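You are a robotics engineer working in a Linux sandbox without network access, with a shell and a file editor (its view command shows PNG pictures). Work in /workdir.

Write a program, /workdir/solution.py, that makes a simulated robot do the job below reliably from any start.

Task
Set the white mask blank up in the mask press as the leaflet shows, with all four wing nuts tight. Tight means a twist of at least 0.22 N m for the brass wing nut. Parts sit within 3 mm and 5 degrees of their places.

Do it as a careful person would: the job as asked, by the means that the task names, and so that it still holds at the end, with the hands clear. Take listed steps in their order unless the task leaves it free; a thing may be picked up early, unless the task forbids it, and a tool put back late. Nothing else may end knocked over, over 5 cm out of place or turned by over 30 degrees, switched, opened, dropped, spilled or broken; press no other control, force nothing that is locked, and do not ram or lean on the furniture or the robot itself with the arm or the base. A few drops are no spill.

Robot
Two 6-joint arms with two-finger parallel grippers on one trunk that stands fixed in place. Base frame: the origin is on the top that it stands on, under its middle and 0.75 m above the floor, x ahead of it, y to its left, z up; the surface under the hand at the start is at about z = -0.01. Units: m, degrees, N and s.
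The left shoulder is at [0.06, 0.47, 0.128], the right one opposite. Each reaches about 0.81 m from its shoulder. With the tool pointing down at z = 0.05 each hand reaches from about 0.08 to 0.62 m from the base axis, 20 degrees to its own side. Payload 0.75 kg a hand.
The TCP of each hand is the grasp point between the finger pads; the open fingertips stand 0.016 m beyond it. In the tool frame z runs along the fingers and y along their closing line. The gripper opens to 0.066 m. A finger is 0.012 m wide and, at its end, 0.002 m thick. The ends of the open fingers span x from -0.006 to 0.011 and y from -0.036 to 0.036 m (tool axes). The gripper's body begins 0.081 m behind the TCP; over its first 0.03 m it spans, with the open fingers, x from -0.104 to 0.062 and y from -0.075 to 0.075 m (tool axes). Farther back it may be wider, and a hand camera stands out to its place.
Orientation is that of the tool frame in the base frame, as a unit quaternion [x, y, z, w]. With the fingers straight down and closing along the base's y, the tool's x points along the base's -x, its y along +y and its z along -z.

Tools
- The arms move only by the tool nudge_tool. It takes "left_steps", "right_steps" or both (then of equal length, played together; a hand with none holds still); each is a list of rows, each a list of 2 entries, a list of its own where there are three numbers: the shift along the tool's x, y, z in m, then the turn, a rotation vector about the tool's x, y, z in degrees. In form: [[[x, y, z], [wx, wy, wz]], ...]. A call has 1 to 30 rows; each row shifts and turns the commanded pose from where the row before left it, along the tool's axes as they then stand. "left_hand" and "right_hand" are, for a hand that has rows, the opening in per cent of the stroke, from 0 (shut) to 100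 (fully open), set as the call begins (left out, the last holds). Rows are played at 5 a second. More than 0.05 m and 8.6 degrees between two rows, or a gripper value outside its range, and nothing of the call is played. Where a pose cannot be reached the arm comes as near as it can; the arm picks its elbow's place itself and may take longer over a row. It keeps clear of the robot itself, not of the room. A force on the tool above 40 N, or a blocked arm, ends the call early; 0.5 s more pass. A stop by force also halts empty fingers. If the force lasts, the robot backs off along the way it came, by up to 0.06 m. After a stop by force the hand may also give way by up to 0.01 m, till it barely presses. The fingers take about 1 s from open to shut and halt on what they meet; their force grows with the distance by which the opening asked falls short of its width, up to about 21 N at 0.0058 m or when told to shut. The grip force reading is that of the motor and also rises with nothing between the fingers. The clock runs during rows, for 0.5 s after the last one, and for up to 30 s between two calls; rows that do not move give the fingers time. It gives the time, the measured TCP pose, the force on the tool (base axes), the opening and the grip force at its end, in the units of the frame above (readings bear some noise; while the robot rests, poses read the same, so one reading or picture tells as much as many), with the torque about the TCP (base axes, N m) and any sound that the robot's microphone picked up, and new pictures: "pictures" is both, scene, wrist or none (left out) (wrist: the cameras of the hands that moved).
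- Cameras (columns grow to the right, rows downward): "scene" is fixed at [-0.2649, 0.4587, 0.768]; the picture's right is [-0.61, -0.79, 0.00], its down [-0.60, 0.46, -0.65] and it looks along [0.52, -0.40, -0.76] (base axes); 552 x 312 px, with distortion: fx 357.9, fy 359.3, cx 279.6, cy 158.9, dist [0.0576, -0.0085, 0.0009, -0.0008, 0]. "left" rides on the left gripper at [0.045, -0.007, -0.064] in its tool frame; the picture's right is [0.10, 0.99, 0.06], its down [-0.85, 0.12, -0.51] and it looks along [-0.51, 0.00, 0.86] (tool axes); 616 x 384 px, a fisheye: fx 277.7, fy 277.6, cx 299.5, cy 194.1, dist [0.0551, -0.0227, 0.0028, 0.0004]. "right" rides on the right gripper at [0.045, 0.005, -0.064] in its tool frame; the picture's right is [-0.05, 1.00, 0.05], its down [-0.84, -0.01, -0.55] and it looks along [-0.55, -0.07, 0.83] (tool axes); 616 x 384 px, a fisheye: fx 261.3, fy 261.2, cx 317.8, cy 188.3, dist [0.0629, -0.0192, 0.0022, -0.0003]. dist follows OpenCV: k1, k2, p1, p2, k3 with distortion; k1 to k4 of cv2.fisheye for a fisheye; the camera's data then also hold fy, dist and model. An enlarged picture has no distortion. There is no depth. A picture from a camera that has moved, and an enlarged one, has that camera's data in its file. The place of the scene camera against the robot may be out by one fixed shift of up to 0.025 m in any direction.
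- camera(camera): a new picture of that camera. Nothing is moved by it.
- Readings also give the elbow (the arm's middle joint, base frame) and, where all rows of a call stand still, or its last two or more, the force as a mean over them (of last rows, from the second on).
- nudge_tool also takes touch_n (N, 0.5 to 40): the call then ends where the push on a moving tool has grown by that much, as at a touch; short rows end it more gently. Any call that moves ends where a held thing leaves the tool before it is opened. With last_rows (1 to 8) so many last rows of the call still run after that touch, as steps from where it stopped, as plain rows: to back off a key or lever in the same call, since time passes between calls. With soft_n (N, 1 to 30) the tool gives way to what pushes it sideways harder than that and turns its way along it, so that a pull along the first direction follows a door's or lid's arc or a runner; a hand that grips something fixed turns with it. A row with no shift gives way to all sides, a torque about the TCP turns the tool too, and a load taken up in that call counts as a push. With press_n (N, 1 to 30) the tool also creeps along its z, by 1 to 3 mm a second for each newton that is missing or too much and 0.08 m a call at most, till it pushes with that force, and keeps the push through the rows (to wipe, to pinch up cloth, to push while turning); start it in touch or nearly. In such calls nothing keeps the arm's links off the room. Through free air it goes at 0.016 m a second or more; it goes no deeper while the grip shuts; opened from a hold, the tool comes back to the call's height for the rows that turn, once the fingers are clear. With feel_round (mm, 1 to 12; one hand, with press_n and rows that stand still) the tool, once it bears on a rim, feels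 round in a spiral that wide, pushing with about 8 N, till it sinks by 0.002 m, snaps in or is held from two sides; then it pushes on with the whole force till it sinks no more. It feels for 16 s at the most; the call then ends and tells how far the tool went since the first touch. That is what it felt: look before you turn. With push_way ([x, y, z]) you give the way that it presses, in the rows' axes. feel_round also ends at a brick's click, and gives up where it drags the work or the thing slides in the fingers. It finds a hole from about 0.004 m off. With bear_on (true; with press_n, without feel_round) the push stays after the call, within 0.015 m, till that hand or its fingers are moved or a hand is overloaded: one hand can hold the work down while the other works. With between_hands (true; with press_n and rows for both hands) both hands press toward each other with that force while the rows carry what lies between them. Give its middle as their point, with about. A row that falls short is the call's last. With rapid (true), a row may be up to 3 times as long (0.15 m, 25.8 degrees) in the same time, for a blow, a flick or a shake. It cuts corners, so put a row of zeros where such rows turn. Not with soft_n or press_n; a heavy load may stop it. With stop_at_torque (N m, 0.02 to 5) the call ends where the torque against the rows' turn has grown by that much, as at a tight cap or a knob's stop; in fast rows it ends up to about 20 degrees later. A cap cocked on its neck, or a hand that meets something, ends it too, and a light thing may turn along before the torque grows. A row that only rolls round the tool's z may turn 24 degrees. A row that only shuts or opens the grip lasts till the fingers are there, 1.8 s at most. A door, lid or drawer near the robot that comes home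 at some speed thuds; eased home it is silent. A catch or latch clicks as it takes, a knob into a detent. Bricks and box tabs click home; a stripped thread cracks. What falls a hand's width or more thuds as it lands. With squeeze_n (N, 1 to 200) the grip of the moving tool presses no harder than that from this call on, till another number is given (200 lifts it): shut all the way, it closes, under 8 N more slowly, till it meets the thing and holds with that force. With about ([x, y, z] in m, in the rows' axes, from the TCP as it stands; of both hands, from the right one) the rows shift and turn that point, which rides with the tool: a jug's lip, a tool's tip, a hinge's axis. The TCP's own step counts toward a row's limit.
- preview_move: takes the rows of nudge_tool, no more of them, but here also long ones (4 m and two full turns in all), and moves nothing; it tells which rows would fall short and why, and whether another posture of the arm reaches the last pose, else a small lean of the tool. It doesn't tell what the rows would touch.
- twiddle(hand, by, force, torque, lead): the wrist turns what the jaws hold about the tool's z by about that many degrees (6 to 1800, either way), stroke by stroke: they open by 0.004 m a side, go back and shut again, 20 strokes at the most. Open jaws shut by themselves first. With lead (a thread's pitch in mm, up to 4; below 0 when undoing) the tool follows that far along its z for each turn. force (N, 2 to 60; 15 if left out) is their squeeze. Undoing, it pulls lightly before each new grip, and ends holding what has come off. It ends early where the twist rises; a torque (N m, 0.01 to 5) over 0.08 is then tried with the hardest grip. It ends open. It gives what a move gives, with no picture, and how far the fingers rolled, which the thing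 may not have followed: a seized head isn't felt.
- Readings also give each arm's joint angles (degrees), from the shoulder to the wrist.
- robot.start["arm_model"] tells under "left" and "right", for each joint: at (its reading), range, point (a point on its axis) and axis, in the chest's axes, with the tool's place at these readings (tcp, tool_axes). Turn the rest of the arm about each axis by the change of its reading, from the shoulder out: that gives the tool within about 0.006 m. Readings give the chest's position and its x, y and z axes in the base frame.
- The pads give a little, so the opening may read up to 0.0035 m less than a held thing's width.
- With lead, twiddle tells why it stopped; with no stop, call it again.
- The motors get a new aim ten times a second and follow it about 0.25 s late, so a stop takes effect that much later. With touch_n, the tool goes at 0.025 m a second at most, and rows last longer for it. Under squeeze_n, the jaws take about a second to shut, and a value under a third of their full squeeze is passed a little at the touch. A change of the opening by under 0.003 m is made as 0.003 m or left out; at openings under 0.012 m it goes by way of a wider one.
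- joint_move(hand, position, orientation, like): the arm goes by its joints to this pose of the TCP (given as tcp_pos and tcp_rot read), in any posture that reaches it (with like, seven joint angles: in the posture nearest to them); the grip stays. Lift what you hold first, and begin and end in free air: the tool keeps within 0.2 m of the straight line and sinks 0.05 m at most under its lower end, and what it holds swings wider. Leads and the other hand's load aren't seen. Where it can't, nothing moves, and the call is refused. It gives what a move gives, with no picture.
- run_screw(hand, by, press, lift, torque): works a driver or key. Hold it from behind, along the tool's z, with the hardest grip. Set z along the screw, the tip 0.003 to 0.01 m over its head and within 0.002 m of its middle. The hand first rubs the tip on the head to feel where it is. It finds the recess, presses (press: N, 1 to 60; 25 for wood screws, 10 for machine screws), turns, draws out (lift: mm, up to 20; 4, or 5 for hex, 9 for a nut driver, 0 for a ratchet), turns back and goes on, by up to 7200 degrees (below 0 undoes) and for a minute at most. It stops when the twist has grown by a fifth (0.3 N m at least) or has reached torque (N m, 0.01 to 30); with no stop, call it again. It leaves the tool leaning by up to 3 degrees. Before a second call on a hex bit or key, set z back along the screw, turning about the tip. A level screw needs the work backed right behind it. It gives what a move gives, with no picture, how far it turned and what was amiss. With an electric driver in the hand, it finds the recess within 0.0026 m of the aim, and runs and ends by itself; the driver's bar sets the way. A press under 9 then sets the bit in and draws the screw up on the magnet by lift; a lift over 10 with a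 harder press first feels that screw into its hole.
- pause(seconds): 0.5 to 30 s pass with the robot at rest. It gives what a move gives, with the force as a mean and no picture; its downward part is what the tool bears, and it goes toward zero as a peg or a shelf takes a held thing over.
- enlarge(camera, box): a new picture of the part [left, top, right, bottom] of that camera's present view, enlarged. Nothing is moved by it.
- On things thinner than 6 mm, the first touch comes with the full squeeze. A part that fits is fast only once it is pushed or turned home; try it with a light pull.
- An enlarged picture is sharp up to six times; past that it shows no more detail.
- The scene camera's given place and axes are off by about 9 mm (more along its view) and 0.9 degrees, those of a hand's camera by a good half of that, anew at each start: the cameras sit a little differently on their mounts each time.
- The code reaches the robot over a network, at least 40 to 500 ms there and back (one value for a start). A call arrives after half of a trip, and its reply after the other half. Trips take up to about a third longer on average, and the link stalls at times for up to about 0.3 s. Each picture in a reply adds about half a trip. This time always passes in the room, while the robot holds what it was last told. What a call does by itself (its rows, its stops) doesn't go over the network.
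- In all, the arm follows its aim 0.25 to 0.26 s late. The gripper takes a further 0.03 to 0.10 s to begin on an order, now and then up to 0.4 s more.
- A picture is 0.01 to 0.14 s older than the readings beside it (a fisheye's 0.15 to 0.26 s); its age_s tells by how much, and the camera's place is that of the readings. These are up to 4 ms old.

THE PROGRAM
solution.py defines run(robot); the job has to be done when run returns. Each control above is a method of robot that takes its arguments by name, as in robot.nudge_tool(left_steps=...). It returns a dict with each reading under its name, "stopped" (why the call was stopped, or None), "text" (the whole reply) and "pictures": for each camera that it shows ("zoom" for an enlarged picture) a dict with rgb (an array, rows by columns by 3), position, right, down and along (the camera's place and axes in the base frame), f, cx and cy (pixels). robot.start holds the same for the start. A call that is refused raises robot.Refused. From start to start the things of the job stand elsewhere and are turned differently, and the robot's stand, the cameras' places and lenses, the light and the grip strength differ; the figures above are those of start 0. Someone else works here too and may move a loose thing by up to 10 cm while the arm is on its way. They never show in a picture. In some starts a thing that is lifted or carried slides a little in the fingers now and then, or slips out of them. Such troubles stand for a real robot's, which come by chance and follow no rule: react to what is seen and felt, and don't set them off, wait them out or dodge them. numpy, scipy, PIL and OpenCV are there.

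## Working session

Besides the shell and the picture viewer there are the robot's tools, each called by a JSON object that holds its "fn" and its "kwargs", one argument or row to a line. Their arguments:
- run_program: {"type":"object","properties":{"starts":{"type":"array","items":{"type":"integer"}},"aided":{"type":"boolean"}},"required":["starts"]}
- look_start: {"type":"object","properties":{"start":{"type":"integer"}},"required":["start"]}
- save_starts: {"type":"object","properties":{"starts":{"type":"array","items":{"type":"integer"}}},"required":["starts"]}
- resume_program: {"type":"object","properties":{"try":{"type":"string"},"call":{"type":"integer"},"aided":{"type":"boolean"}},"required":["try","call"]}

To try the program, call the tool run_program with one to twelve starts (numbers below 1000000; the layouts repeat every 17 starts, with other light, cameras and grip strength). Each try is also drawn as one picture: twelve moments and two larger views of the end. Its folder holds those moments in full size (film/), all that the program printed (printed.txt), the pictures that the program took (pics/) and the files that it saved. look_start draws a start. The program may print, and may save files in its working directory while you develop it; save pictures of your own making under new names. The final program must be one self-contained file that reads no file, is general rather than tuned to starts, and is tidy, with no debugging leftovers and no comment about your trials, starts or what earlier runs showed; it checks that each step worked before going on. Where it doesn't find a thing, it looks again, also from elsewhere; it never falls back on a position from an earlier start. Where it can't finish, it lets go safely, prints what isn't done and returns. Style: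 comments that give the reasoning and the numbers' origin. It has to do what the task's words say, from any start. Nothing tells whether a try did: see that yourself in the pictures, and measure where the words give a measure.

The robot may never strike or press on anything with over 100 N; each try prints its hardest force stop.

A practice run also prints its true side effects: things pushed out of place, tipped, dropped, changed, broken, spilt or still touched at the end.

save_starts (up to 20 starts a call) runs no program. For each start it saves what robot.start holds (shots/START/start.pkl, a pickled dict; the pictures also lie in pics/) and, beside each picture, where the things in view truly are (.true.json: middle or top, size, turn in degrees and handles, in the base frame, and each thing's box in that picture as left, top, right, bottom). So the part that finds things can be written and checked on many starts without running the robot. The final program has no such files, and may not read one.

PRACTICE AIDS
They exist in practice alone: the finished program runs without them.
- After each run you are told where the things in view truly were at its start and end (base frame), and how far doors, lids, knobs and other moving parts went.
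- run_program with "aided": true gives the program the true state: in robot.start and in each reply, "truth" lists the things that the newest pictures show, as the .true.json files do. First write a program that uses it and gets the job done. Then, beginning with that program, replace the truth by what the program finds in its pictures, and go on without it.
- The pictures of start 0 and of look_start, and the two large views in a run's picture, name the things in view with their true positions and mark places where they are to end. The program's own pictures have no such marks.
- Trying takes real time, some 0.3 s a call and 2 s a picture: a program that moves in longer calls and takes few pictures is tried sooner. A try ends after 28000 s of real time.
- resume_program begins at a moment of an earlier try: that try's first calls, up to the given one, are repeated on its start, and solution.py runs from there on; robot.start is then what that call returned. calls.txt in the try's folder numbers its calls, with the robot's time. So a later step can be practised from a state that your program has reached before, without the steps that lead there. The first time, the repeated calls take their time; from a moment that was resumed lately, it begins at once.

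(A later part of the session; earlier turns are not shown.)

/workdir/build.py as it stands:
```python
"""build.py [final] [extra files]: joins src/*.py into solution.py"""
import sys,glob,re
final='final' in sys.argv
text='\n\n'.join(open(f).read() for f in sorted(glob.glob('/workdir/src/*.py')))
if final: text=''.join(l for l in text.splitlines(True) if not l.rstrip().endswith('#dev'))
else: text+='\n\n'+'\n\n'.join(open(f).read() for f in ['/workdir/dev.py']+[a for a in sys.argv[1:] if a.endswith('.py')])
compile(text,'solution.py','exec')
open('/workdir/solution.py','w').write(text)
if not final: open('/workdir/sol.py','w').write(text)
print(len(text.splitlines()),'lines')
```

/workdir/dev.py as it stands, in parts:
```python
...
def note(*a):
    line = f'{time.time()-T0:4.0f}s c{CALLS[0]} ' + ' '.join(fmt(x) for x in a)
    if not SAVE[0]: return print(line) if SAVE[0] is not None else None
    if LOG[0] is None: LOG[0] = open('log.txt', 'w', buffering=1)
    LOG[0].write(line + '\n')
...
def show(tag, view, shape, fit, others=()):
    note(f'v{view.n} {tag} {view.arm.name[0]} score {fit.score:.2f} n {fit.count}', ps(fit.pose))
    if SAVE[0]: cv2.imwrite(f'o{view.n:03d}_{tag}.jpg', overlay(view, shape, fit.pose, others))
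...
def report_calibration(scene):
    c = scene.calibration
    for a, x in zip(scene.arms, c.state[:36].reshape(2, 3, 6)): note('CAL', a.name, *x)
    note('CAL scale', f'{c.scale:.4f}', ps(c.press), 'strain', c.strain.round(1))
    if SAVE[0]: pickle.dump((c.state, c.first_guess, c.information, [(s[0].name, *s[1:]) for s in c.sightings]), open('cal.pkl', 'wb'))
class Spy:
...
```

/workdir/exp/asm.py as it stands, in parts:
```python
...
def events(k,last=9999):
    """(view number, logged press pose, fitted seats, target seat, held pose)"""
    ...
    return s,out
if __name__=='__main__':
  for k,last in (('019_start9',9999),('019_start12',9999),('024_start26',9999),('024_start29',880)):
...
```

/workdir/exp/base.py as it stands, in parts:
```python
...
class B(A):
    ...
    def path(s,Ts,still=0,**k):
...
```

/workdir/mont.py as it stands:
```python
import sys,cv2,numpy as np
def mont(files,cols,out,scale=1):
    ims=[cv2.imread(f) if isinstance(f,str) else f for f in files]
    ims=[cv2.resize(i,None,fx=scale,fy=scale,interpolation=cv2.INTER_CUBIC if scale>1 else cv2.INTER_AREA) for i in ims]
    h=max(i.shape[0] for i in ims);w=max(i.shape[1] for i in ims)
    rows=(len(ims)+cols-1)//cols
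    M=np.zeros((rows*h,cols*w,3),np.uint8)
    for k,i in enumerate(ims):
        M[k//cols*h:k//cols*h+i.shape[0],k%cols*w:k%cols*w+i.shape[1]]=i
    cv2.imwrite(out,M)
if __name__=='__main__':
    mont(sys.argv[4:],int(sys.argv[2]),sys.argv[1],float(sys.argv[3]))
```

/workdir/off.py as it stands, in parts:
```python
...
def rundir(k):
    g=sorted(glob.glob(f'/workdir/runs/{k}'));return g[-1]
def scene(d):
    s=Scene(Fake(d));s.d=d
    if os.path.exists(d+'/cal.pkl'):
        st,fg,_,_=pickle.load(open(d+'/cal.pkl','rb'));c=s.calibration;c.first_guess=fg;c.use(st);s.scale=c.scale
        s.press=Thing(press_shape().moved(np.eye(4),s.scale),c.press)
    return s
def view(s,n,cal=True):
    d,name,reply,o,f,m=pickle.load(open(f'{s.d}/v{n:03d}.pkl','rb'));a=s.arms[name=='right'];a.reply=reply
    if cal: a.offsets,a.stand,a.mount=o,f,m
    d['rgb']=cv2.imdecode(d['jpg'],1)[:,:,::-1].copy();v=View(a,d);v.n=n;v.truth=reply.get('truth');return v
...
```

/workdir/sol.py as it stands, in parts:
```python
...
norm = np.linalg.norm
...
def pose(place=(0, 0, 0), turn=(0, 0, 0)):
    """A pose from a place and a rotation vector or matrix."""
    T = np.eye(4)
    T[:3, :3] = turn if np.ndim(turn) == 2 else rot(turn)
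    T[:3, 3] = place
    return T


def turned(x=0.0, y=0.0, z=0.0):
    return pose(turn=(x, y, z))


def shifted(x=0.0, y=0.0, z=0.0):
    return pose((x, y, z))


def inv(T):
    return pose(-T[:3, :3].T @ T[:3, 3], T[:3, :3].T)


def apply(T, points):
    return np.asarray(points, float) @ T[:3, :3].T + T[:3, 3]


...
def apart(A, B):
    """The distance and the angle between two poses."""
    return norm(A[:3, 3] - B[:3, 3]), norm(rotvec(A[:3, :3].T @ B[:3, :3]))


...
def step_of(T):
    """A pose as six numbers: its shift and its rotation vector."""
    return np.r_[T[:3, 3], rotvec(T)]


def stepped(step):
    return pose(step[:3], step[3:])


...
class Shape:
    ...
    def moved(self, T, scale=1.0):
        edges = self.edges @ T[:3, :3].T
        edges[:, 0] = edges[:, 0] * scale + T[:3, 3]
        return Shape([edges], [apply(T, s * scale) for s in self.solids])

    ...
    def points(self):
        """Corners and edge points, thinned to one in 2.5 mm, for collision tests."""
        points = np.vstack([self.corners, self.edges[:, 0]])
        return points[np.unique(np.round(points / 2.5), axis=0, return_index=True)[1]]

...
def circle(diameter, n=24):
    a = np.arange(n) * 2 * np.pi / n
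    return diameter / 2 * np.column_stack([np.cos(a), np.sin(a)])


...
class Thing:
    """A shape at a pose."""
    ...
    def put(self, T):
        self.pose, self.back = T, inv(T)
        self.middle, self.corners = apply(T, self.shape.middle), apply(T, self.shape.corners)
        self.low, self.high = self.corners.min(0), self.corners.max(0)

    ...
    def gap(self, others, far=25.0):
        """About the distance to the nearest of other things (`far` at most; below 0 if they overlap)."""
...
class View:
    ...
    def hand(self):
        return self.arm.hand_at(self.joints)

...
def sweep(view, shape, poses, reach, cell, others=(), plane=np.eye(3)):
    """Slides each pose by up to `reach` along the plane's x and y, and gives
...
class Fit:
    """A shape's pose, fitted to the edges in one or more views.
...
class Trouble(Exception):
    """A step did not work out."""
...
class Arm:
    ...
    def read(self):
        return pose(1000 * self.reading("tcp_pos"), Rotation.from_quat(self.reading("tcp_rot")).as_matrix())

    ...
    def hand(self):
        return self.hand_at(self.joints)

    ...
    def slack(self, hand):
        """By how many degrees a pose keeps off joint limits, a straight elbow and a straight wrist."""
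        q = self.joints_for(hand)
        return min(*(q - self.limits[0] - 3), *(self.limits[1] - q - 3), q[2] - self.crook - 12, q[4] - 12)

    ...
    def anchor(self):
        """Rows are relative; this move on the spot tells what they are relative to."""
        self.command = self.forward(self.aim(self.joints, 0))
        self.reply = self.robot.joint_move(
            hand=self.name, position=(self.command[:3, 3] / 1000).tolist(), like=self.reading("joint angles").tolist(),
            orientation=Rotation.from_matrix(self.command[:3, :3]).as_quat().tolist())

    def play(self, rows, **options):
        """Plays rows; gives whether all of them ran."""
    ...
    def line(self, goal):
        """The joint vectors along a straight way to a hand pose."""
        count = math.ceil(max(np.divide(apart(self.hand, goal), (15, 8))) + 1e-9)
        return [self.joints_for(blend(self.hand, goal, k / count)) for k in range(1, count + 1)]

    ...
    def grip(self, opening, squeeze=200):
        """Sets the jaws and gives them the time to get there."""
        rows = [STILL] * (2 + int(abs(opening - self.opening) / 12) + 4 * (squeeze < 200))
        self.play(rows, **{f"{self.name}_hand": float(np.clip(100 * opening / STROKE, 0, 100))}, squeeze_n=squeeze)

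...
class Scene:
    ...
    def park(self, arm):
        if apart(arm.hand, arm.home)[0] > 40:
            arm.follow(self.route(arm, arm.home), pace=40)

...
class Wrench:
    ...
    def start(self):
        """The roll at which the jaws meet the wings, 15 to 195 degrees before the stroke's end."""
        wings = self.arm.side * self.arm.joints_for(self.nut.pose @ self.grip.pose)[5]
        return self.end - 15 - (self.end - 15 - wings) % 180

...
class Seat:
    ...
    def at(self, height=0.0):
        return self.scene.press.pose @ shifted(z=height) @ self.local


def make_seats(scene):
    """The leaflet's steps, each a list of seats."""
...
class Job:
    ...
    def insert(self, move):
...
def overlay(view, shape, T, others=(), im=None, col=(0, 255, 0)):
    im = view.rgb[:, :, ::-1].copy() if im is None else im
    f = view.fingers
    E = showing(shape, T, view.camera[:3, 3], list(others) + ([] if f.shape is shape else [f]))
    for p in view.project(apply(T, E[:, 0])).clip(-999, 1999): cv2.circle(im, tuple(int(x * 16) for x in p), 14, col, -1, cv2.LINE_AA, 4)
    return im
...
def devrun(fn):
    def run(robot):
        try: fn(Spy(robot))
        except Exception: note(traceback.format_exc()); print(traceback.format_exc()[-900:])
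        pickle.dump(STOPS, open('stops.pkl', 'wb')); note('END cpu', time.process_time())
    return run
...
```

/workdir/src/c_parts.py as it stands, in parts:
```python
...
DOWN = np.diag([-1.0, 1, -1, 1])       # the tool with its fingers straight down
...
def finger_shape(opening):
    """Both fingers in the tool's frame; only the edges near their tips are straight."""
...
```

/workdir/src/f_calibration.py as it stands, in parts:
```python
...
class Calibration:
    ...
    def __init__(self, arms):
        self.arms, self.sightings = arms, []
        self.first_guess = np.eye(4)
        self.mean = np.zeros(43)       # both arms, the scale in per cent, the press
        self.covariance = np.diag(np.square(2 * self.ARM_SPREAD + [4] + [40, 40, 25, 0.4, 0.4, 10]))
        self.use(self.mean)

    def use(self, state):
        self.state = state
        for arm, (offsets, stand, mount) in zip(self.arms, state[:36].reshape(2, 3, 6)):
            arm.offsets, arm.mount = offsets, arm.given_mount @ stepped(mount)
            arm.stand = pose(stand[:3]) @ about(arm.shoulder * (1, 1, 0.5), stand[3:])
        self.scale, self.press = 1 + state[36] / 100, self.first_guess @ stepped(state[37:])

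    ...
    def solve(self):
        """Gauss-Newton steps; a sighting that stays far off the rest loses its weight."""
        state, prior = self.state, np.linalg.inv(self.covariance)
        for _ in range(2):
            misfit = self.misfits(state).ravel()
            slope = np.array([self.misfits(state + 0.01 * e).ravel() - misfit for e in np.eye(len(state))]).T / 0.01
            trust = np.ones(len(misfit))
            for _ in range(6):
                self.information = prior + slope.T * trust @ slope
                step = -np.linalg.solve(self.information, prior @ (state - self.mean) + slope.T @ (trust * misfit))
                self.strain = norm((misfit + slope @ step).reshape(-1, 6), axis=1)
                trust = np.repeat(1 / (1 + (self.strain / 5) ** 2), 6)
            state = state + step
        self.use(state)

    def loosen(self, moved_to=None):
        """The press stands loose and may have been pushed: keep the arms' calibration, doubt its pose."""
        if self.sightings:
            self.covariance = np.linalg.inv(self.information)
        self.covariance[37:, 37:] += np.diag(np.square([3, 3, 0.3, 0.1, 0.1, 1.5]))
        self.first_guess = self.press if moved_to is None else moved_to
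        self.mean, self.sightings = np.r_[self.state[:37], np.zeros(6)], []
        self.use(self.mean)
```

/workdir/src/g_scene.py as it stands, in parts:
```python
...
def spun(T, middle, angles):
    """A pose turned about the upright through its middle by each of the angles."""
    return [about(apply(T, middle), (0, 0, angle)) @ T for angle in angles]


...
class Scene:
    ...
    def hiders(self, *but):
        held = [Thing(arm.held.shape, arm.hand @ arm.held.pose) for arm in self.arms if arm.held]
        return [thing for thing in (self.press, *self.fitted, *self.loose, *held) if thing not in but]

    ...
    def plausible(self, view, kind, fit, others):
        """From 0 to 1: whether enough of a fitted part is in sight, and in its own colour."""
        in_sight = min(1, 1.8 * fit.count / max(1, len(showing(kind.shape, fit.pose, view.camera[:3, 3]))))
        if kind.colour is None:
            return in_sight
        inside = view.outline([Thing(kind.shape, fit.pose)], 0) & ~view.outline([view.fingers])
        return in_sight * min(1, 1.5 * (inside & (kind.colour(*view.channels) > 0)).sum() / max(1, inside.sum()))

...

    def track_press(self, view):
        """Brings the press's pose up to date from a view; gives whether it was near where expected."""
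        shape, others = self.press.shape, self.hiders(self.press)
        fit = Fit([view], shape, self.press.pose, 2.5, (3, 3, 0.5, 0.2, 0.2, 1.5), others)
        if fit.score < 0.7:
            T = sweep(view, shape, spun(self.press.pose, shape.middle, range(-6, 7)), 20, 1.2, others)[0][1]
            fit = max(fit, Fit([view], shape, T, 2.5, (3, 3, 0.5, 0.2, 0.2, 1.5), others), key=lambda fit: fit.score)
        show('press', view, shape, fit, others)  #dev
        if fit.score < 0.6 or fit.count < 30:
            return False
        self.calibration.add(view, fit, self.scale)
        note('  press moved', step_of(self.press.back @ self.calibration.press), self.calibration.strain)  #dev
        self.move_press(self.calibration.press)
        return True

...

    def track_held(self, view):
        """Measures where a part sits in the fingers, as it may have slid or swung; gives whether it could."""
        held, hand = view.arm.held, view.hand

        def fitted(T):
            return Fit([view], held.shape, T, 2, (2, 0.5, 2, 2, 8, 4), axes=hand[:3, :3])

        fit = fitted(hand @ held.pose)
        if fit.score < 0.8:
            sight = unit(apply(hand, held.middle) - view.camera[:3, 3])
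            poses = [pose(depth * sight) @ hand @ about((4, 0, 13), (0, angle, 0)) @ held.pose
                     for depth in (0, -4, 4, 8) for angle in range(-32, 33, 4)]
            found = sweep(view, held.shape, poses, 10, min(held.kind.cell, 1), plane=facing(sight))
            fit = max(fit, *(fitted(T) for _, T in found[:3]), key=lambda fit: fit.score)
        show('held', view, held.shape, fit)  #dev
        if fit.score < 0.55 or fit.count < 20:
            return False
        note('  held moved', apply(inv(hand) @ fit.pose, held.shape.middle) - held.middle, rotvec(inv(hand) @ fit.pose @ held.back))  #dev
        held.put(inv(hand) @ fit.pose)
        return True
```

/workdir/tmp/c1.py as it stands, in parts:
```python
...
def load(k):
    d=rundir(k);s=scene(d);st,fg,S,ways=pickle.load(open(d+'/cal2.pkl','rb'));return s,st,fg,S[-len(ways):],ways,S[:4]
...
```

View /workdir/runs/024_start26/film.png

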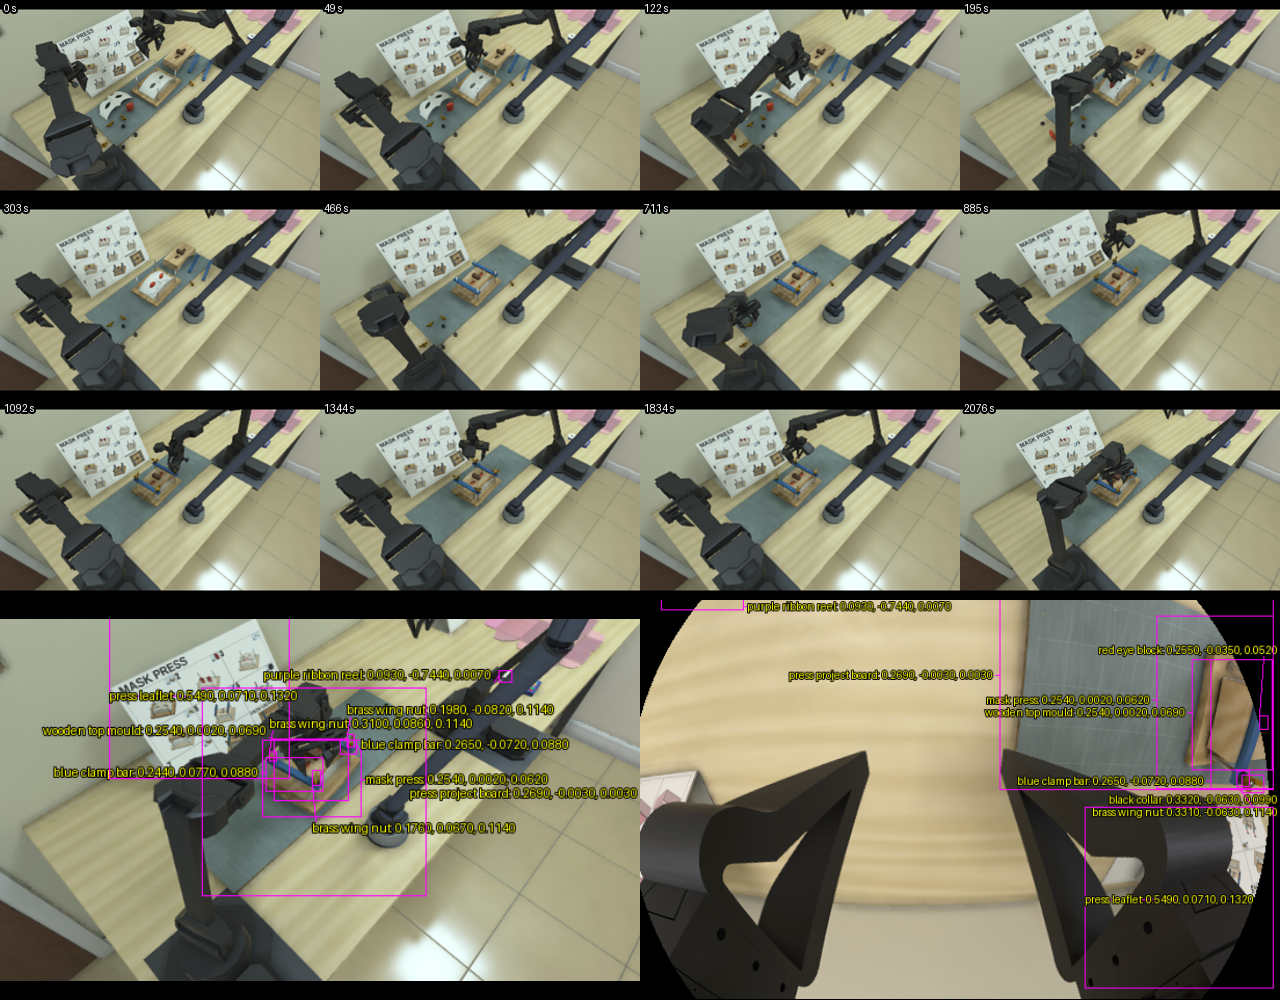

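```bash
cd /workdir && cat > exp/x9.py <<'EOF'
def x9(robot):
    s = Scene(robot); rng = np.random.default_rng(int(abs(robot.start['left_tcp_pos'][0]) * 1e4)); out = []
    for a in s.arms: a.anchor(); a.grip(66); s.park(a)
    for opening in (30, 54):
        for a in s.arms:
            a.grip(opening); n = 0
            while n < 110:
                p = np.array([rng.uniform(40, 240), a.side * 0 + np.sign(a.shoulder[1]) * rng.uniform(280, 560), rng.uniform(8, 30)]) if rng.random() < 0.65 else np.array([rng.uniform(40, 170), rng.uniform(-130, 130), rng.uniform(8, 30)])
                H = pose(p, (0, 0, rng.uniform(-180, 180))) @ DOWN @ turned(y=rng.uniform(-55, 55))
                if a.slack(H) < 2: continue
                g = min(Thing(x, H).gap(s.fixtures, 60) for x in (finger_shape(opening), a.palm))
                if not -3 < g < 40: continue
                rows = []; at = a.command
                for G in (shifted(z=150) @ H, H):
                    st = step_of(inv(at) @ G); rows.append([(st[:3] / 1000).tolist(), st[3:].tolist()]); at = G
                r = robot.preview_move(**{a.name + '_steps': rows}); n += 1
                out.append((a.name, opening, H, r['text']))
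    pickle.dump(out, open('prev.pkl', 'wb'))
run = devrun(x9)
EOF
python3 build.py exp/x9.py
```

```text
1904 lines
```

{"fn": "run_program", "kwargs": {
  "starts": [1,9],
  "aided": true
}}

```text
start 1: the program ran to its end; ended at 64 s after 450 calls; force stops 0; side effects: none; picture: runs/025_start1/film.png
truly, at the start (base frame, m): mask press middle [0.265, -0.075, 0.066], turned -88.0 degrees; red eye block middle [0.24, 0.339, 0.026], turned -97.0 degrees; red eye block middle [0.144, -0.061, 0.026], turned 112.0 degrees; white mask blank middle [0.426, 0.286, 0.022], turned -83.0 degrees; wooden top mould middle [0.354, -0.319, 0.044], turned 92.0 degrees; blue clamp bar middle [0.266, -0.363, 0.014], turned -172.0 degrees; blue clamp bar middle [0.212, -0.356, 0.014], turned 179.0 degrees; black collar middle [0.261, 0.073, 0.013], turned -4.0 degrees; black collar middle [0.258, 0.177, 0.013], turned -100.0 degrees; black collar middle [0.193, 0.119, 0.013], turned 65.0 degrees; black collar middle [0.259, 0.27, 0.013], turned -52.0 degrees; brass wing nut middle [0.075, 0.017, 0.01], turned 87.0 degrees; brass wing nut middle [0.134, 0.333, 0.01], turned 128.0 degrees; brass wing nut middle [0.185, 0.235, 0.018], turned 23.0 degrees; brass wing nut middle [0.147, -0.154, 0.01], turned 90.0 degrees; press project board middle [0.288, -0.074, 0.003], turned -88.0 degrees
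truly, at the end (base frame, m): mask press middle [0.265, -0.075, 0.066], turned -88.0 degrees; red eye block middle [0.24, 0.339, 0.026], turned -97.0 degrees; red eye block middle [0.144, -0.061, 0.026], turned 112.0 degrees; white mask blank middle [0.426, 0.286, 0.022], turned -83.0 degrees; wooden top mould middle [0.354, -0.319, 0.044], turned 92.0 degrees; blue clamp bar middle [0.266, -0.363, 0.014], turned -172.0 degrees; blue clamp bar middle [0.212, -0.356, 0.014], turned 179.0 degrees; black collar middle [0.261, 0.073, 0.013], turned -4.0 degrees; black collar middle [0.258, 0.177, 0.013], turned -100.0 degrees; black collar middle [0.193, 0.119, 0.013], turned 65.0 degrees; black collar middle [0.259, 0.27, 0.013], turned -52.0 degrees; brass wing nut middle [0.075, 0.017, 0.01], turned 87.0 degrees; brass wing nut middle [0.134, 0.333, 0.01], turned 128.0 degrees; brass wing nut middle [0.185, 0.235, 0.018], turned 23.0 degrees; brass wing nut middle [0.147, -0.154, 0.01], turned 90.0 degrees; purple ribbon reel middle [0.132, -0.819, 0.007], turned -88.0 degrees

start 9: the program ran to its end; ended at 40 s after 450 calls; force stops 0; side effects: none; picture: runs/025_start9/film.png
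truly, at the start (base frame, m): mask press middle [0.253, 0.0, 0.062], turned -84.0 degrees; red eye block middle [0.245, 0.196, 0.033], turned -100.0 degrees; red eye block middle [0.257, 0.411, 0.024], turned 161.0 degrees; white mask blank middle [0.326, 0.23, 0.03], turned 93.0 degrees; wooden top mould middle [0.306, -0.254, 0.042], turned -84.0 degrees; blue clamp bar middle [0.216, -0.28, 0.013], turned -162.0 degrees; blue clamp bar middle [0.126, -0.29, 0.011], turned -159.0 degrees; black collar middle [0.126, 0.273, 0.004], turned 96.0 degrees; black collar middle [0.198, 0.285, 0.013], turned -54.0 degrees; black collar middle [0.122, 0.351, 0.004], turned 130.0 degrees; black collar middle [0.358, 0.405, 0.004], turned 126.0 degrees; brass wing nut middle [0.231, 0.256, 0.018], turned -168.0 degrees; brass wing nut middle [0.249, 0.321, 0.018], turned 86.0 degrees; brass wing nut middle [0.192, 0.404, 0.009], turned -102.0 degrees; brass wing nut middle [0.126, -0.15, 0.009], turned 160.0 degrees; press leaflet middle [0.549, 0.071, 0.132], turned -91.0 degrees
truly, at the end (base frame, m): mask press middle [0.253, 0.0, 0.062], turned -84.0 degrees; red eye block middle [0.245, 0.196, 0.033], turned -100.0 degrees; red eye block middle [0.257, 0.411, 0.024], turned 161.0 degrees; white mask blank middle [0.326, 0.23, 0.03], turned 93.0 degrees; wooden top mould middle [0.306, -0.254, 0.042], turned -84.0 degrees; blue clamp bar middle [0.216, -0.28, 0.013], turned -162.0 degrees; blue clamp bar middle [0.126, -0.29, 0.011], turned -159.0 degrees; black collar middle [0.126, 0.273, 0.004], turned 96.0 degrees; black collar middle [0.198, 0.285, 0.013], turned -54.0 degrees; black collar middle [0.122, 0.351, 0.004], turned 130.0 degrees; black collar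 middle [0.358, 0.405, 0.004], turned 126.0 degrees; brass wing nut middle [0.231, 0.256, 0.018], turned -168.0 degrees; brass wing nut middle [0.249, 0.321, 0.018], turned 86.0 degrees; brass wing nut middle [0.192, 0.404, 0.009], turned -102.0 degrees; brass wing nut middle [0.126, -0.15, 0.009], turned 160.0 degrees; purple ribbon reel middle [0.093, -0.744, 0.007], turned -90.0 degrees
```

```bash
cd /workdir && cat > tmp/pv.py <<'EOF'
from off import *
import re,collections
D=[]
for k in ('025_start1','025_start9'):
    s=scene(rundir(k))
    for name,op,H,t in pickle.load(open(rundir(k)+'/prev.pkl','rb')): D.append((s.arms[name=='right'],op,H,t))
if __name__=='__main__':
    print(collections.Counter(re.sub(r'[-\d.]+','#',t)[:150] for *_,t in D).most_common(6))
    R=[]
    for a,op,H,t in D:
        bad='row 2' in t and 'body' in t
        R.append((abs(H[1,3])<200,Thing(finger_shape(op),H).gap(s.fixtures,90),Thing(a.palm,H).gap(s.fixtures,90),bad))
    R=np.array(R,float)
    for pole in (0,1):
        print('pole',pole)
        for f0,f1 in zip((-3,5,10,15,20,30,40),(5,10,15,20,30,40,99)):
            print(f0,[f'{int(R[m,3].sum())}/{m.sum()}' for p0,p1 in zip((-3,7,15,25,40),(7,15,25,40,99)) for m in [(R[:,0]==pole)&(R[:,1]>=f0)&(R[:,1]<f1)&(R[:,2]>=p0)&(R[:,2]<p1)]])
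EOF
./py tmp/pv.py
```

```text
[('every row is in reach', 609), ('left hand would fall short: row #, # (row #: joint # at its end (# is at the shoulder); short by # m and # degrees; another posture of the arm reaches', 62), ('right hand would fall short: row #, # (row #: joint # at its end (# is at the shoulder); short by # m and # degrees; another posture of the arm reache', 55), ("left hand would fall short: row # (row #: the arm would meet the robot's body; short by # m and # degrees; no clear posture reaches the last pose from", 49), ("right hand would fall short: row # (row #: the arm would meet the robot's body; short by # m and # degrees; no clear posture reaches the last pose fro", 49), ('right hand would fall short: row # (row #: the arm is stretched; short by # m and # degrees; another posture of the arm reaches the last pose)', 11)]
pole 0
-3 ['15/20', '11/15', '7/10', '3/12', '0/1']
5 ['11/17', '2/13', '2/7', '0/6', '1/6']
10 ['12/20', '6/13', '2/10', '1/11', '0/3']
15 ['9/17', '3/16', '4/19', '1/6', '0/6']
20 ['2/13', '4/19', '2/35', '3/47', '0/16']
30 ['1/1', '0/6', '0/9', '1/40', '0/42']
40 ['0/1', '0/4', '0/13', '0/18', '0/0']
pole 1
-3 ['4/5', '2/2', '2/2', '1/1', '0/0']
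5 ['1/7', '1/5', '0/2', '1/2', '0/0']
10 ['0/14', '0/7', '0/2', '0/2', '0/0']
15 ['0/10', '0/7', '0/8', '0/1', '0/0']
20 ['0/7', '0/28', '0/26', '0/9', '0/4']
30 ['0/1', '0/15', '0/26', '0/45', '0/13']
40 ['0/12', '0/13', '0/26', '0/86', '0/0']
```

```bash
cd /workdir && cat > tmp/pv2.py <<'EOF'
import sys;sys.path.insert(0,'tmp')
from pv import *
im=np.full((700,1100,3),255,np.uint8);E=[]
for a,op,H,t in D:
    if 'every row' in t: bad=0
    elif 'short: row 2 (' in t and 'body' in t: bad=1
    else: continue
    E.append((a,op,H,bad,t))
    if abs(H[1,3])>200:
        sg=np.sign(H[1,3]);f=lambda p:(int((600-sg*p[1])*3),int((270-p[0])*3))
        tip=apply(H,(0,0,15));c=(0,0,255) if bad else (0,160,0)
        cv2.line(im,f(apply(H,(0,op/2,15))),f(apply(H,(0,-op/2,15))),c,1 if bad else 1) if bad else None;cv2.circle(im,f(tip),3,c,-1);cv2.line(im,f(tip),f(apply(H,(0,0,0))),c,2)
sg=1;f=lambda p:(int((600-sg*p[1])*3),int((270-p[0])*3))
cv2.rectangle(im,f((162,572)),f((-40,368)),(0,0,0));cv2.rectangle(im,f((135,545)),f((-40,395)),(0,0,0));cv2.imwrite('tmp/m.png',im)
if __name__=='__main__':
  R=np.array([(abs(H[1,3])<200,Thing(finger_shape(op),H).gap(s.fixtures,90),Thing(a.palm,H).gap(s.fixtures,90),bad) for a,op,H,bad,t in E],float)
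  for pole in (0,1):
        print('pole',pole)
        for f0,f1 in zip((-3,5,10,15,20,30,40),(5,10,15,20,30,40,99)):
            print(f0,[f'{int(R[m,3].sum())}/{m.sum()}' for p0,p1 in zip((-3,7,15,25,40),(7,15,25,40,99)) for m in [(R[:,0]==pole)&(R[:,1]>=f0)&(R[:,1]<f1)&(R[:,2]>=p0)&(R[:,2]<p1)]])
EOF
./py tmp/pv2.py | head -8
```

```text
pole 0
-3 ['15/18', '11/15', '7/10', '3/12', '0/1']
5 ['11/16', '2/13', '2/7', '0/5', '1/6']
10 ['12/18', '6/13', '2/10', '1/11', '0/3']
15 ['9/16', '3/16', '4/17', '1/6', '0/6']
20 ['2/12', '4/19', '2/33', '3/45', '0/15']
30 ['1/1', '0/5', '0/9', '1/37', '0/38']
40 ['0/1', '0/3', '0/11', '0/16', '0/0']
```

View /workdir/tmp/m.png

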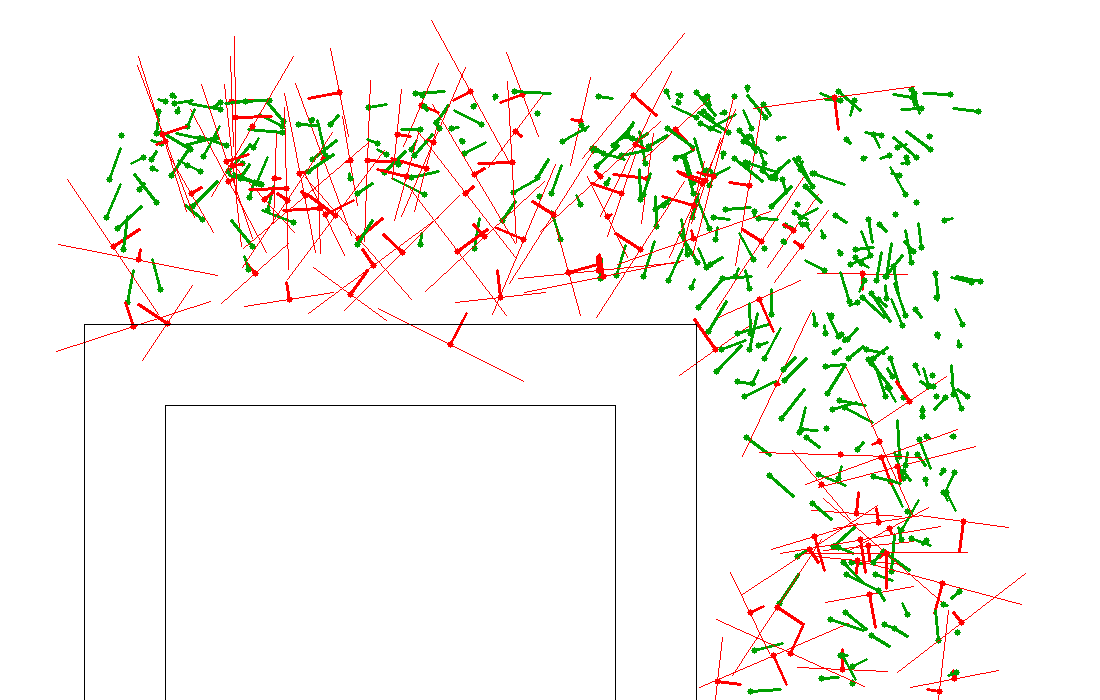

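```bash
cd /workdir && cat > tmp/pv3.py <<'EOF'
import sys;sys.path.insert(0,'tmp')
from pv2 import *
from scipy.optimize import differential_evolution
P=[];Y=[]
for a,op,H,bad,t in E:
    if abs(H[1,3])>200:
        f=finger_shape(op).corners;pts=np.vstack([f,a.palm.points[:330] if 0 else a.palm.points])
        q=apply(H,pts)-a.shoulder*(1,1,0);q=q[np.argsort(np.hypot(q[:,0],q[:,1])+0.5*q[:,2])[:150]];P.append(q);Y.append(bad)
P=np.array(P);Y=np.array(Y)
def gap(x):
    ax,ay,h,r,h2,sl=x
    g1=np.maximum(np.maximum(P[...,0]-ax,abs(P[...,1])-ay)+sl*P[...,2],P[...,2]-h)
    g2=np.maximum(np.hypot(P[...,0],P[...,1])-r,P[...,2]-h2)
    return np.minimum(g1,g2).min(1)
def loss(x): g=gap(x);return np.log1p(np.exp(np.clip(np.where(Y,g,-g)/2,-30,30))).sum()
for sl in (1e-6,0.6):
    r=differential_evolution(loss,[(90,150),(90,150),(15,140),(60,150),(100,300),(0,sl)],seed=1,maxiter=60,popsize=12);g=gap(r.x)
    print(r.x.round(2),r.fun,'missed',np.sort(g[(Y==1)&(g>0)]).round(),'false',np.sort(g[(Y==0)&(g<0)]).round(),len(Y),Y.sum())
EOF
./py tmp/pv3.py
```

```text
[108.72  90.    53.85  95.6  100.     0.  ] 140.05112579112216 missed [ 0.  1.  1.  1.  1.  2.  2.  3.  4.  4.  4.  5.  5.  7.  7.  7.  7.  7.  7. 10. 10. 11. 14. 14.] false [-12.  -7.  -5.  -5.  -5.  -4.  -4.  -3.  -3.  -3.  -3.  -2.  -2.  -2.  -2.  -2.  -1.  -1.  -1.  -1.  -1.  -1.  -1.  -1.  -1.  -0.  -0.  -0.  -0.  -0.] 464 103
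[108.73  90.    53.85  95.65 100.     0.  ] 140.05830977965462 missed [ 0.  1.  1.  1.  1.  2.  2.  3.  4.  4.  4.  5.  5.  7.  7.  7.  7.  7.  7. 10. 10. 11. 13. 14.] false [-12.  -7.  -5.  -5.  -5.  -4.  -4.  -3.  -3.  -3.  -3.  -2.  -2.  -2.  -2.  -2.  -1.  -1.  -1.  -1.  -1.  -1.  -1.  -1.  -1.  -0.  -0.  -0.  -0.  -0.] 464 103
```

```bash
cd /workdir && for o in 66 42; do sed "s/finger_shape(op).corners/finger_shape($o).corners/; s/for sl in (1e-6,0.6)/for sl in (1e-6,)/; s/(90,150),(90,150)/(70,150),(70,150)/" tmp/pv3.py > tmp/pv4.py; ./py tmp/pv4.py | cut -c1-300; done
```

```text
[104.75  83.53  49.11  92.11 103.96   0.  ] 120.90256708031261 missed [ 0.  0.  0.  0.  0.  1.  1.  1.  1.  2.  2.  3.  3.  3.  4.  4.  6.  7.  8. 10. 10. 14. 14. 18.] false [-9. -7. -6. -6. -5. -3. -3. -3. -2. -2. -2. -2. -1. -1. -1. -1. -0. -0. -0. -0. -0. -0.] 464 103
[111.67  88.6   50.35  95.37 100.     0.  ] 145.39272911820672 missed [ 0.  0.  0.  1.  1.  1.  1.  1.  1.  2.  2.  2.  3.  3.  4.  4.  5.  5.  6.  6.  7.  7.  8. 10. 10. 11. 15. 17.] false [-12.  -8.  -7.  -6.  -6.  -5.  -5.  -4.  -4.  -3.  -3.  -2.  -2.  -2.  -2.  -2.  -1.  -1.  -1.  -1.  -1.  -1.
```

```bash
cd /workdir && python3 - <<'EOF'
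import re
def sub(f,a,b,cnt=1):
    s=open(f).read(); assert a in s,(f,a); open(f,'w').write(s.replace(a,b,cnt))
def cut(f,a,b,new):
    s=open(f).read(); i=s.index(a); j=s.index(b,i) if b else len(s); open(f,'w').write(s[:i]+new+s[j:])
open('/workdir/ed.py','w').write('''def sub(f,a,b,cnt=1):
    s=open(f).read(); assert a in s,(f,a); open(f,'w').write(s.replace(a,b,cnt))
def cut(f,a,b,new):
    s=open(f).read(); i=s.index(a); j=s.index(b,i) if b else len(s); open(f,'w').write(s[:i]+new+s[j:])
''')
f='src/f_calibration.py'
cut(f,'\n    def loosen',None,'')
cut(f,'        self.mean = np.zeros(43)','    def use','''        # The state: both arms, the scale in per cent, a step of the press.
        self.prior = np.diag(1 / np.square(2 * self.ARM_SPREAD + [4] + [40, 40, 25, 0.4, 0.4, 10]))
        self.use(np.zeros(len(self.prior)))

''')
cut(f,'        state, prior = self.state','        for _ in range(2)','        state = self.state\n')
cut(f,'                self.information = prior','                self.strain','''                step = -np.linalg.solve(self.prior + slope.T * trust @ slope, self.prior @ state + slope.T @ (trust * misfit))
''')
sub('dev.py','c.first_guess, c.information,','c.first_guess, None,')

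f='src/g_scene.py'
cut(f,'    def track_press','    def track_held','''    def track_press(self, view, reach=20):
        """Brings the press's pose up to date, as it stands loose. The parts on it
        show best where it is; its own edges then take out their play."""
        press, held = self.press, self.hiders(self.press, *self.fitted)
        whole = sum((thing.shape.moved(press.back @ thing.pose) for thing in self.fitted), press.shape)
        fit = Fit([view], whole, press.pose, 2.5, (3, 3, 0.5, 0.1, 0.1, 1.5), held)
        if fit.score < 0.66:
            T = sweep(view, whole, spun(press.pose, whole.middle, np.linspace(-0.4, 0.4, 41) * reach), reach, 1 + reach / 70, held)[0][1]
            T = Fit([view], whole, T, 5, (5, 5, 0.5, 0.1, 0.1, 3), held).pose
            fit = max(fit, Fit([view], whole, T, 2.5, (3, 3, 0.5, 0.1, 0.1, 1.5), held), key=lambda fit: fit.score)
        show('whole', view, whole, fit, held)  #dev
        if fit.count < 30:             # too little of it shows to tell
            return
        if fit.score < 0.55:
            raise Trouble("the press is no longer where it was")
        before = press.pose  #dev
        self.move_press(fit.pose)
        fit = Fit([view], press.shape, press.pose, 1, (0.7, 0.7, 0.3, 0.05, 0.05, 0.3), self.hiders(press))
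        self.move_press(fit.pose)
        show('press', view, press.shape, fit, self.hiders(press))  #dev
        note('  press moved', step_of(inv(before) @ press.pose))  #dev

    def move_press(self, T):
        """It can only slide and turn on its board."""
        change = self.press.pose @ stepped(step_of(self.press.back @ T) * (1, 1, 0, 0, 0, 1)) @ self.press.back
        for thing in (self.press, *self.fitted):
            thing.put(change @ thing.pose)

''')
sub(f,'''            return Fit([view], held.shape, T, 2, (2, 0.5, 2, 2, 8, 4), axes=hand[:3, :3])''','''            return Fit([view], held.shape, T, 2, (2, 0.5, 2, 2, 8, 4), [self.press], hand[:3, :3])''')
EOF
cat > exp/seat.py <<'EOF'
import sys;sys.path.insert(0,'exp')
from asm import *
for k,last in (('019_start9',9999),('019_start12',9999),('024_start26',9999),('024_start29',880)):
    s,ev=events(k,last);P0=s.press.pose.copy();R=[];pos=[];neg=[];seats=sum(make_seats(s),[]);sc=[]
    sol.show=lambda tag,v,sh,f,o=(): sc.append((round(f.score,2),f.count)) if tag=='whole' else None
    for n,T,done,tg,held in ev:
        v=view(s,n,cal=False);s.fitted=[Thing(x.kind.shape,x.at(),x.kind) for x in done]
        for a in s.arms: a.held=None
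        if held is not None: v.arm.held=Thing(tg.kind.shape,inv(v.hand)@held,tg.kind)
        s.track_press(v);tip=apply(tg.local,(0,0,tg.entry));R.append(apply(s.press.pose,tip)-apply(P0,tip))
        if held is None:
            rest=[x for x in seats if not any(x.kind is d.kind and norm(x.local-d.local)<1 for d in done)]
            for x in [tg]+[x for x in rest if x.kind is rest[0].kind]:
                others=[t for t in s.hiders() if not(t.kind is x.kind and norm(t.pose-x.at())<1)]
                f=Fit([v],x.kind.shape,x.at(),3,(0.7,0.7,4,2,2,2),others);p=s.plausible(v,x.kind,f,others)
                d,a=apart(*(T@pose(x.kind.shape.middle) for T in (f.pose,x.at())))
                if x is tg: pos.append(f'{x.kind.name[-3:]} {f.score:.2f}*{p:.2f} {d:.1f} {a:.1f}')
                elif f.score*p>0.3 and f.count>25: neg.append(f'{x.kind.name[-3:]} {f.score:.2f}*{p:.2f} {d:.1f} {a:.1f}')
    print(k,np.sqrt(np.mean(np.diff(np.array(R)[9:-4],axis=0)**2,0)).round(2),[(float(a),b) for a,b in sorted(sc)[:4]]);print(' POS',' | '.join(pos));print(' NEG',' | '.join(neg))
EOF
python3 build.py exp/x8.py; ./py exp/seat.py
```

```text
1907 linesTraceback (most recent call last):
  File "/workdir/exp/seat.py", line 10, in <module>
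    s.track_press(v);tip=apply(tg.local,(0,0,tg.entry));R.append(apply(s.press.pose,tip)-apply(P0,tip))
    ~~~~~~~~~~~~~^^^
  File "/workdir/sol.py", line 1310, in track_press
    raise Trouble("the press is no longer where it was")
sol.Trouble: the press is no longer where it was
```

```bash
cd /workdir && cat > tmp/t.py <<'EOF'
import sys;sys.path.insert(0,'exp')
from asm import *
s,ev=events('019_start9');ims=[]
def sh(tag,v,shape,f,o=()):
    if tag=='whole':
        print(v.n,round(f.score,2),f.count,end=' | ')
        if f.score<0.7: ims.append(overlay(v,shape,f.pose,o))
sol.show=sh
for n,T,done,tg,held in ev:
    v=view(s,n,cal=False);s.fitted=[Thing(x.kind.shape,x.at(),x.kind) for x in done]
    for a in s.arms: a.held=None
    if held is not None: v.arm.held=Thing(tg.kind.shape,inv(v.hand)@held,tg.kind)
    try: s.track_press(v)
    except Trouble: pass
mont(ims[:3],3,'tmp/m.png',0.7)
EOF
./py tmp/t.py
```

```text
45 0.89 280 | 46 0.9 254 | 47 0.87 422 | 51 0.91 165 | 52 0.94 122 | 53 0.87 209 | 57 0.87 32 | 58 0.94 16 | 59 0.79 467 | 63 0.85 79 | 64 0.92 16 | 65 0.85 241 | 69 0.83 84 | 70 0.79 97 | 71 0.85 274 | 75 0.83 118 | 76 0.83 103 | 77 0.43 253 | 81 0.48 103 | 82 0.52 96 | 83 0.44 144 | 87 0.51 73 | 88 0.59 65 | 89 0.24 149 | 93 0.25 95 | 94 0.26 127 | 95 0.2 198 | 99 0.21 68 | 100 0.15 62 | 101 0.18 224 | 
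```

View /workdir/tmp/m.png

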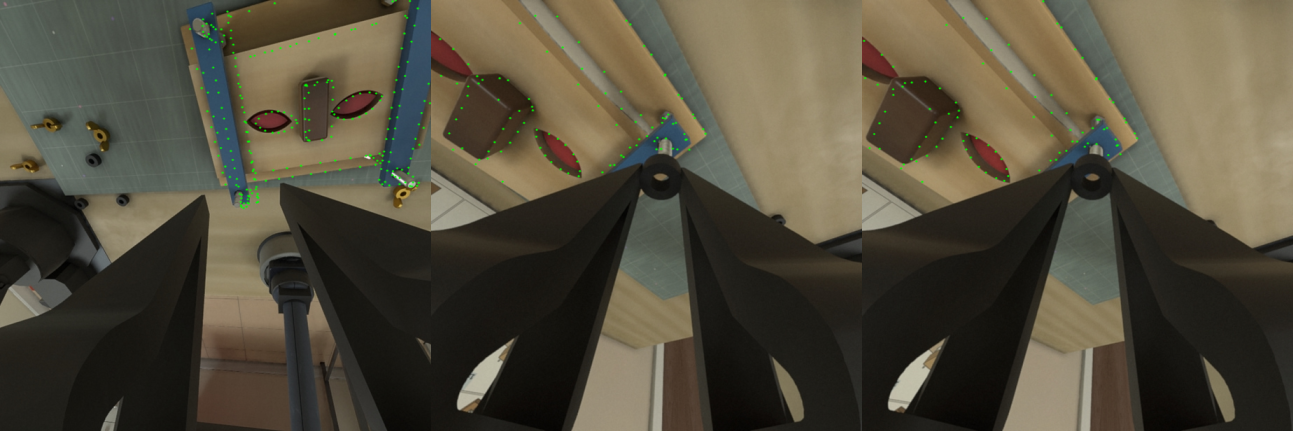

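```bash
cd /workdir && python3 - <<'EOF'
from ed import *
cut('src/g_scene.py','        change = self.press.pose @ stepped','    def track_held','''        T = self.press.pose @ stepped(step_of(self.press.back @ T) * (1, 1, 0, 0, 0, 1))
        for thing in self.fitted:
            thing.put(T @ self.press.back @ thing.pose)
        self.press.put(T)

''')
EOF
python3 build.py exp/x8.py; ./py exp/seat.py
```

```text
1908 lines
019_start9 [0.3  0.28 0.  ] [(0.72, 118), (0.76, 98), (0.76, 106), (0.76, 116)]
 POS ock 0.83*1.00 0.6 0.4 | ock 0.78*1.00 0.5 0.5 | ask 0.74*1.00 0.6 1.9 | uld 0.89*1.00 0.2 0.4 | bar 0.97*1.00 1.0 1.3 | bar 0.90*1.00 1.4 1.8 | lar 0.83*0.99 0.5 0.8 | lar 0.80*1.00 1.5 1.2 | lar 0.82*0.99 0.4 0.9 | lar 0.82*0.85 0.2 0.9
 NEG uld 0.35*1.00 5.7 1.3
019_start12 [0.4  0.33 0.  ] [(0.8, 103), (0.8, 121), (0.81, 144), (0.81, 210)]
 POS ock 0.72*1.00 0.5 0.4 | ock 0.88*1.00 0.6 0.9 | ask 0.84*1.00 0.9 1.9 | uld 0.90*1.00 0.3 0.5 | bar 0.99*1.00 0.9 1.2 | bar 0.96*1.00 2.0 0.9 | lar 0.82*0.57 0.2 0.6 | lar 0.77*0.95 0.5 1.1 | lar 0.80*0.53 1.1 0.8 | lar 0.91*0.82 0.4 0.4
 NEG 
024_start26 [0.31 0.25 0.  ] [(0.71, 52), (0.71, 58), (0.73, 82), (0.74, 94)]
 POS ock 0.84*1.00 0.6 0.8 | ock 0.87*1.00 0.7 1.1 | ask 0.89*0.90 0.6 1.7 | uld 0.91*1.00 0.3 0.7 | bar 0.99*1.00 0.8 1.3 | bar 0.90*1.00 1.0 3.2 | lar 0.82*1.00 1.0 0.3 | lar 0.82*0.95 1.4 0.2 | lar 0.92*1.00 1.3 1.0 | lar 0.81*1.00 0.7 1.2 | nut 0.86*1.00 0.3 0.7 | nut 0.88*1.00 0.8 0.6 | nut 0.88*1.00 0.8 0.8 | nut 0.86*1.00 0.6 1.7
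 NEG uld 0.37*1.00 5.9 1.3
024_start29 [0.41 0.25 0.  ] [(0.7, 147), (0.71, 97), (0.74, 133), (0.75, 82)]
 POS ock 0.72*1.00 0.6 0.6 | ock 0.87*1.00 0.5 0.5 | ask 0.90*1.00 0.7 1.8 | uld 0.88*1.00 1.0 0.5 | bar 0.98*1.00 1.3 1.2 | bar 0.94*1.00 1.4 1.5 | lar 0.83*1.00 1.4 0.8 | lar 0.73*1.00 0.6 1.1 | lar 0.90*0.95 0.8 0.4 | lar 0.82*1.00 1.5 1.1 | lar 0.95*0.77 1.6 0.3 | nut 0.87*1.00 0.5 0.5 | nut 0.82*1.00 0.6 0.8 | nut 0.88*1.00 0.5 1.1 | nut 0.86*1.00 0.6 0.8
 NEG 
```

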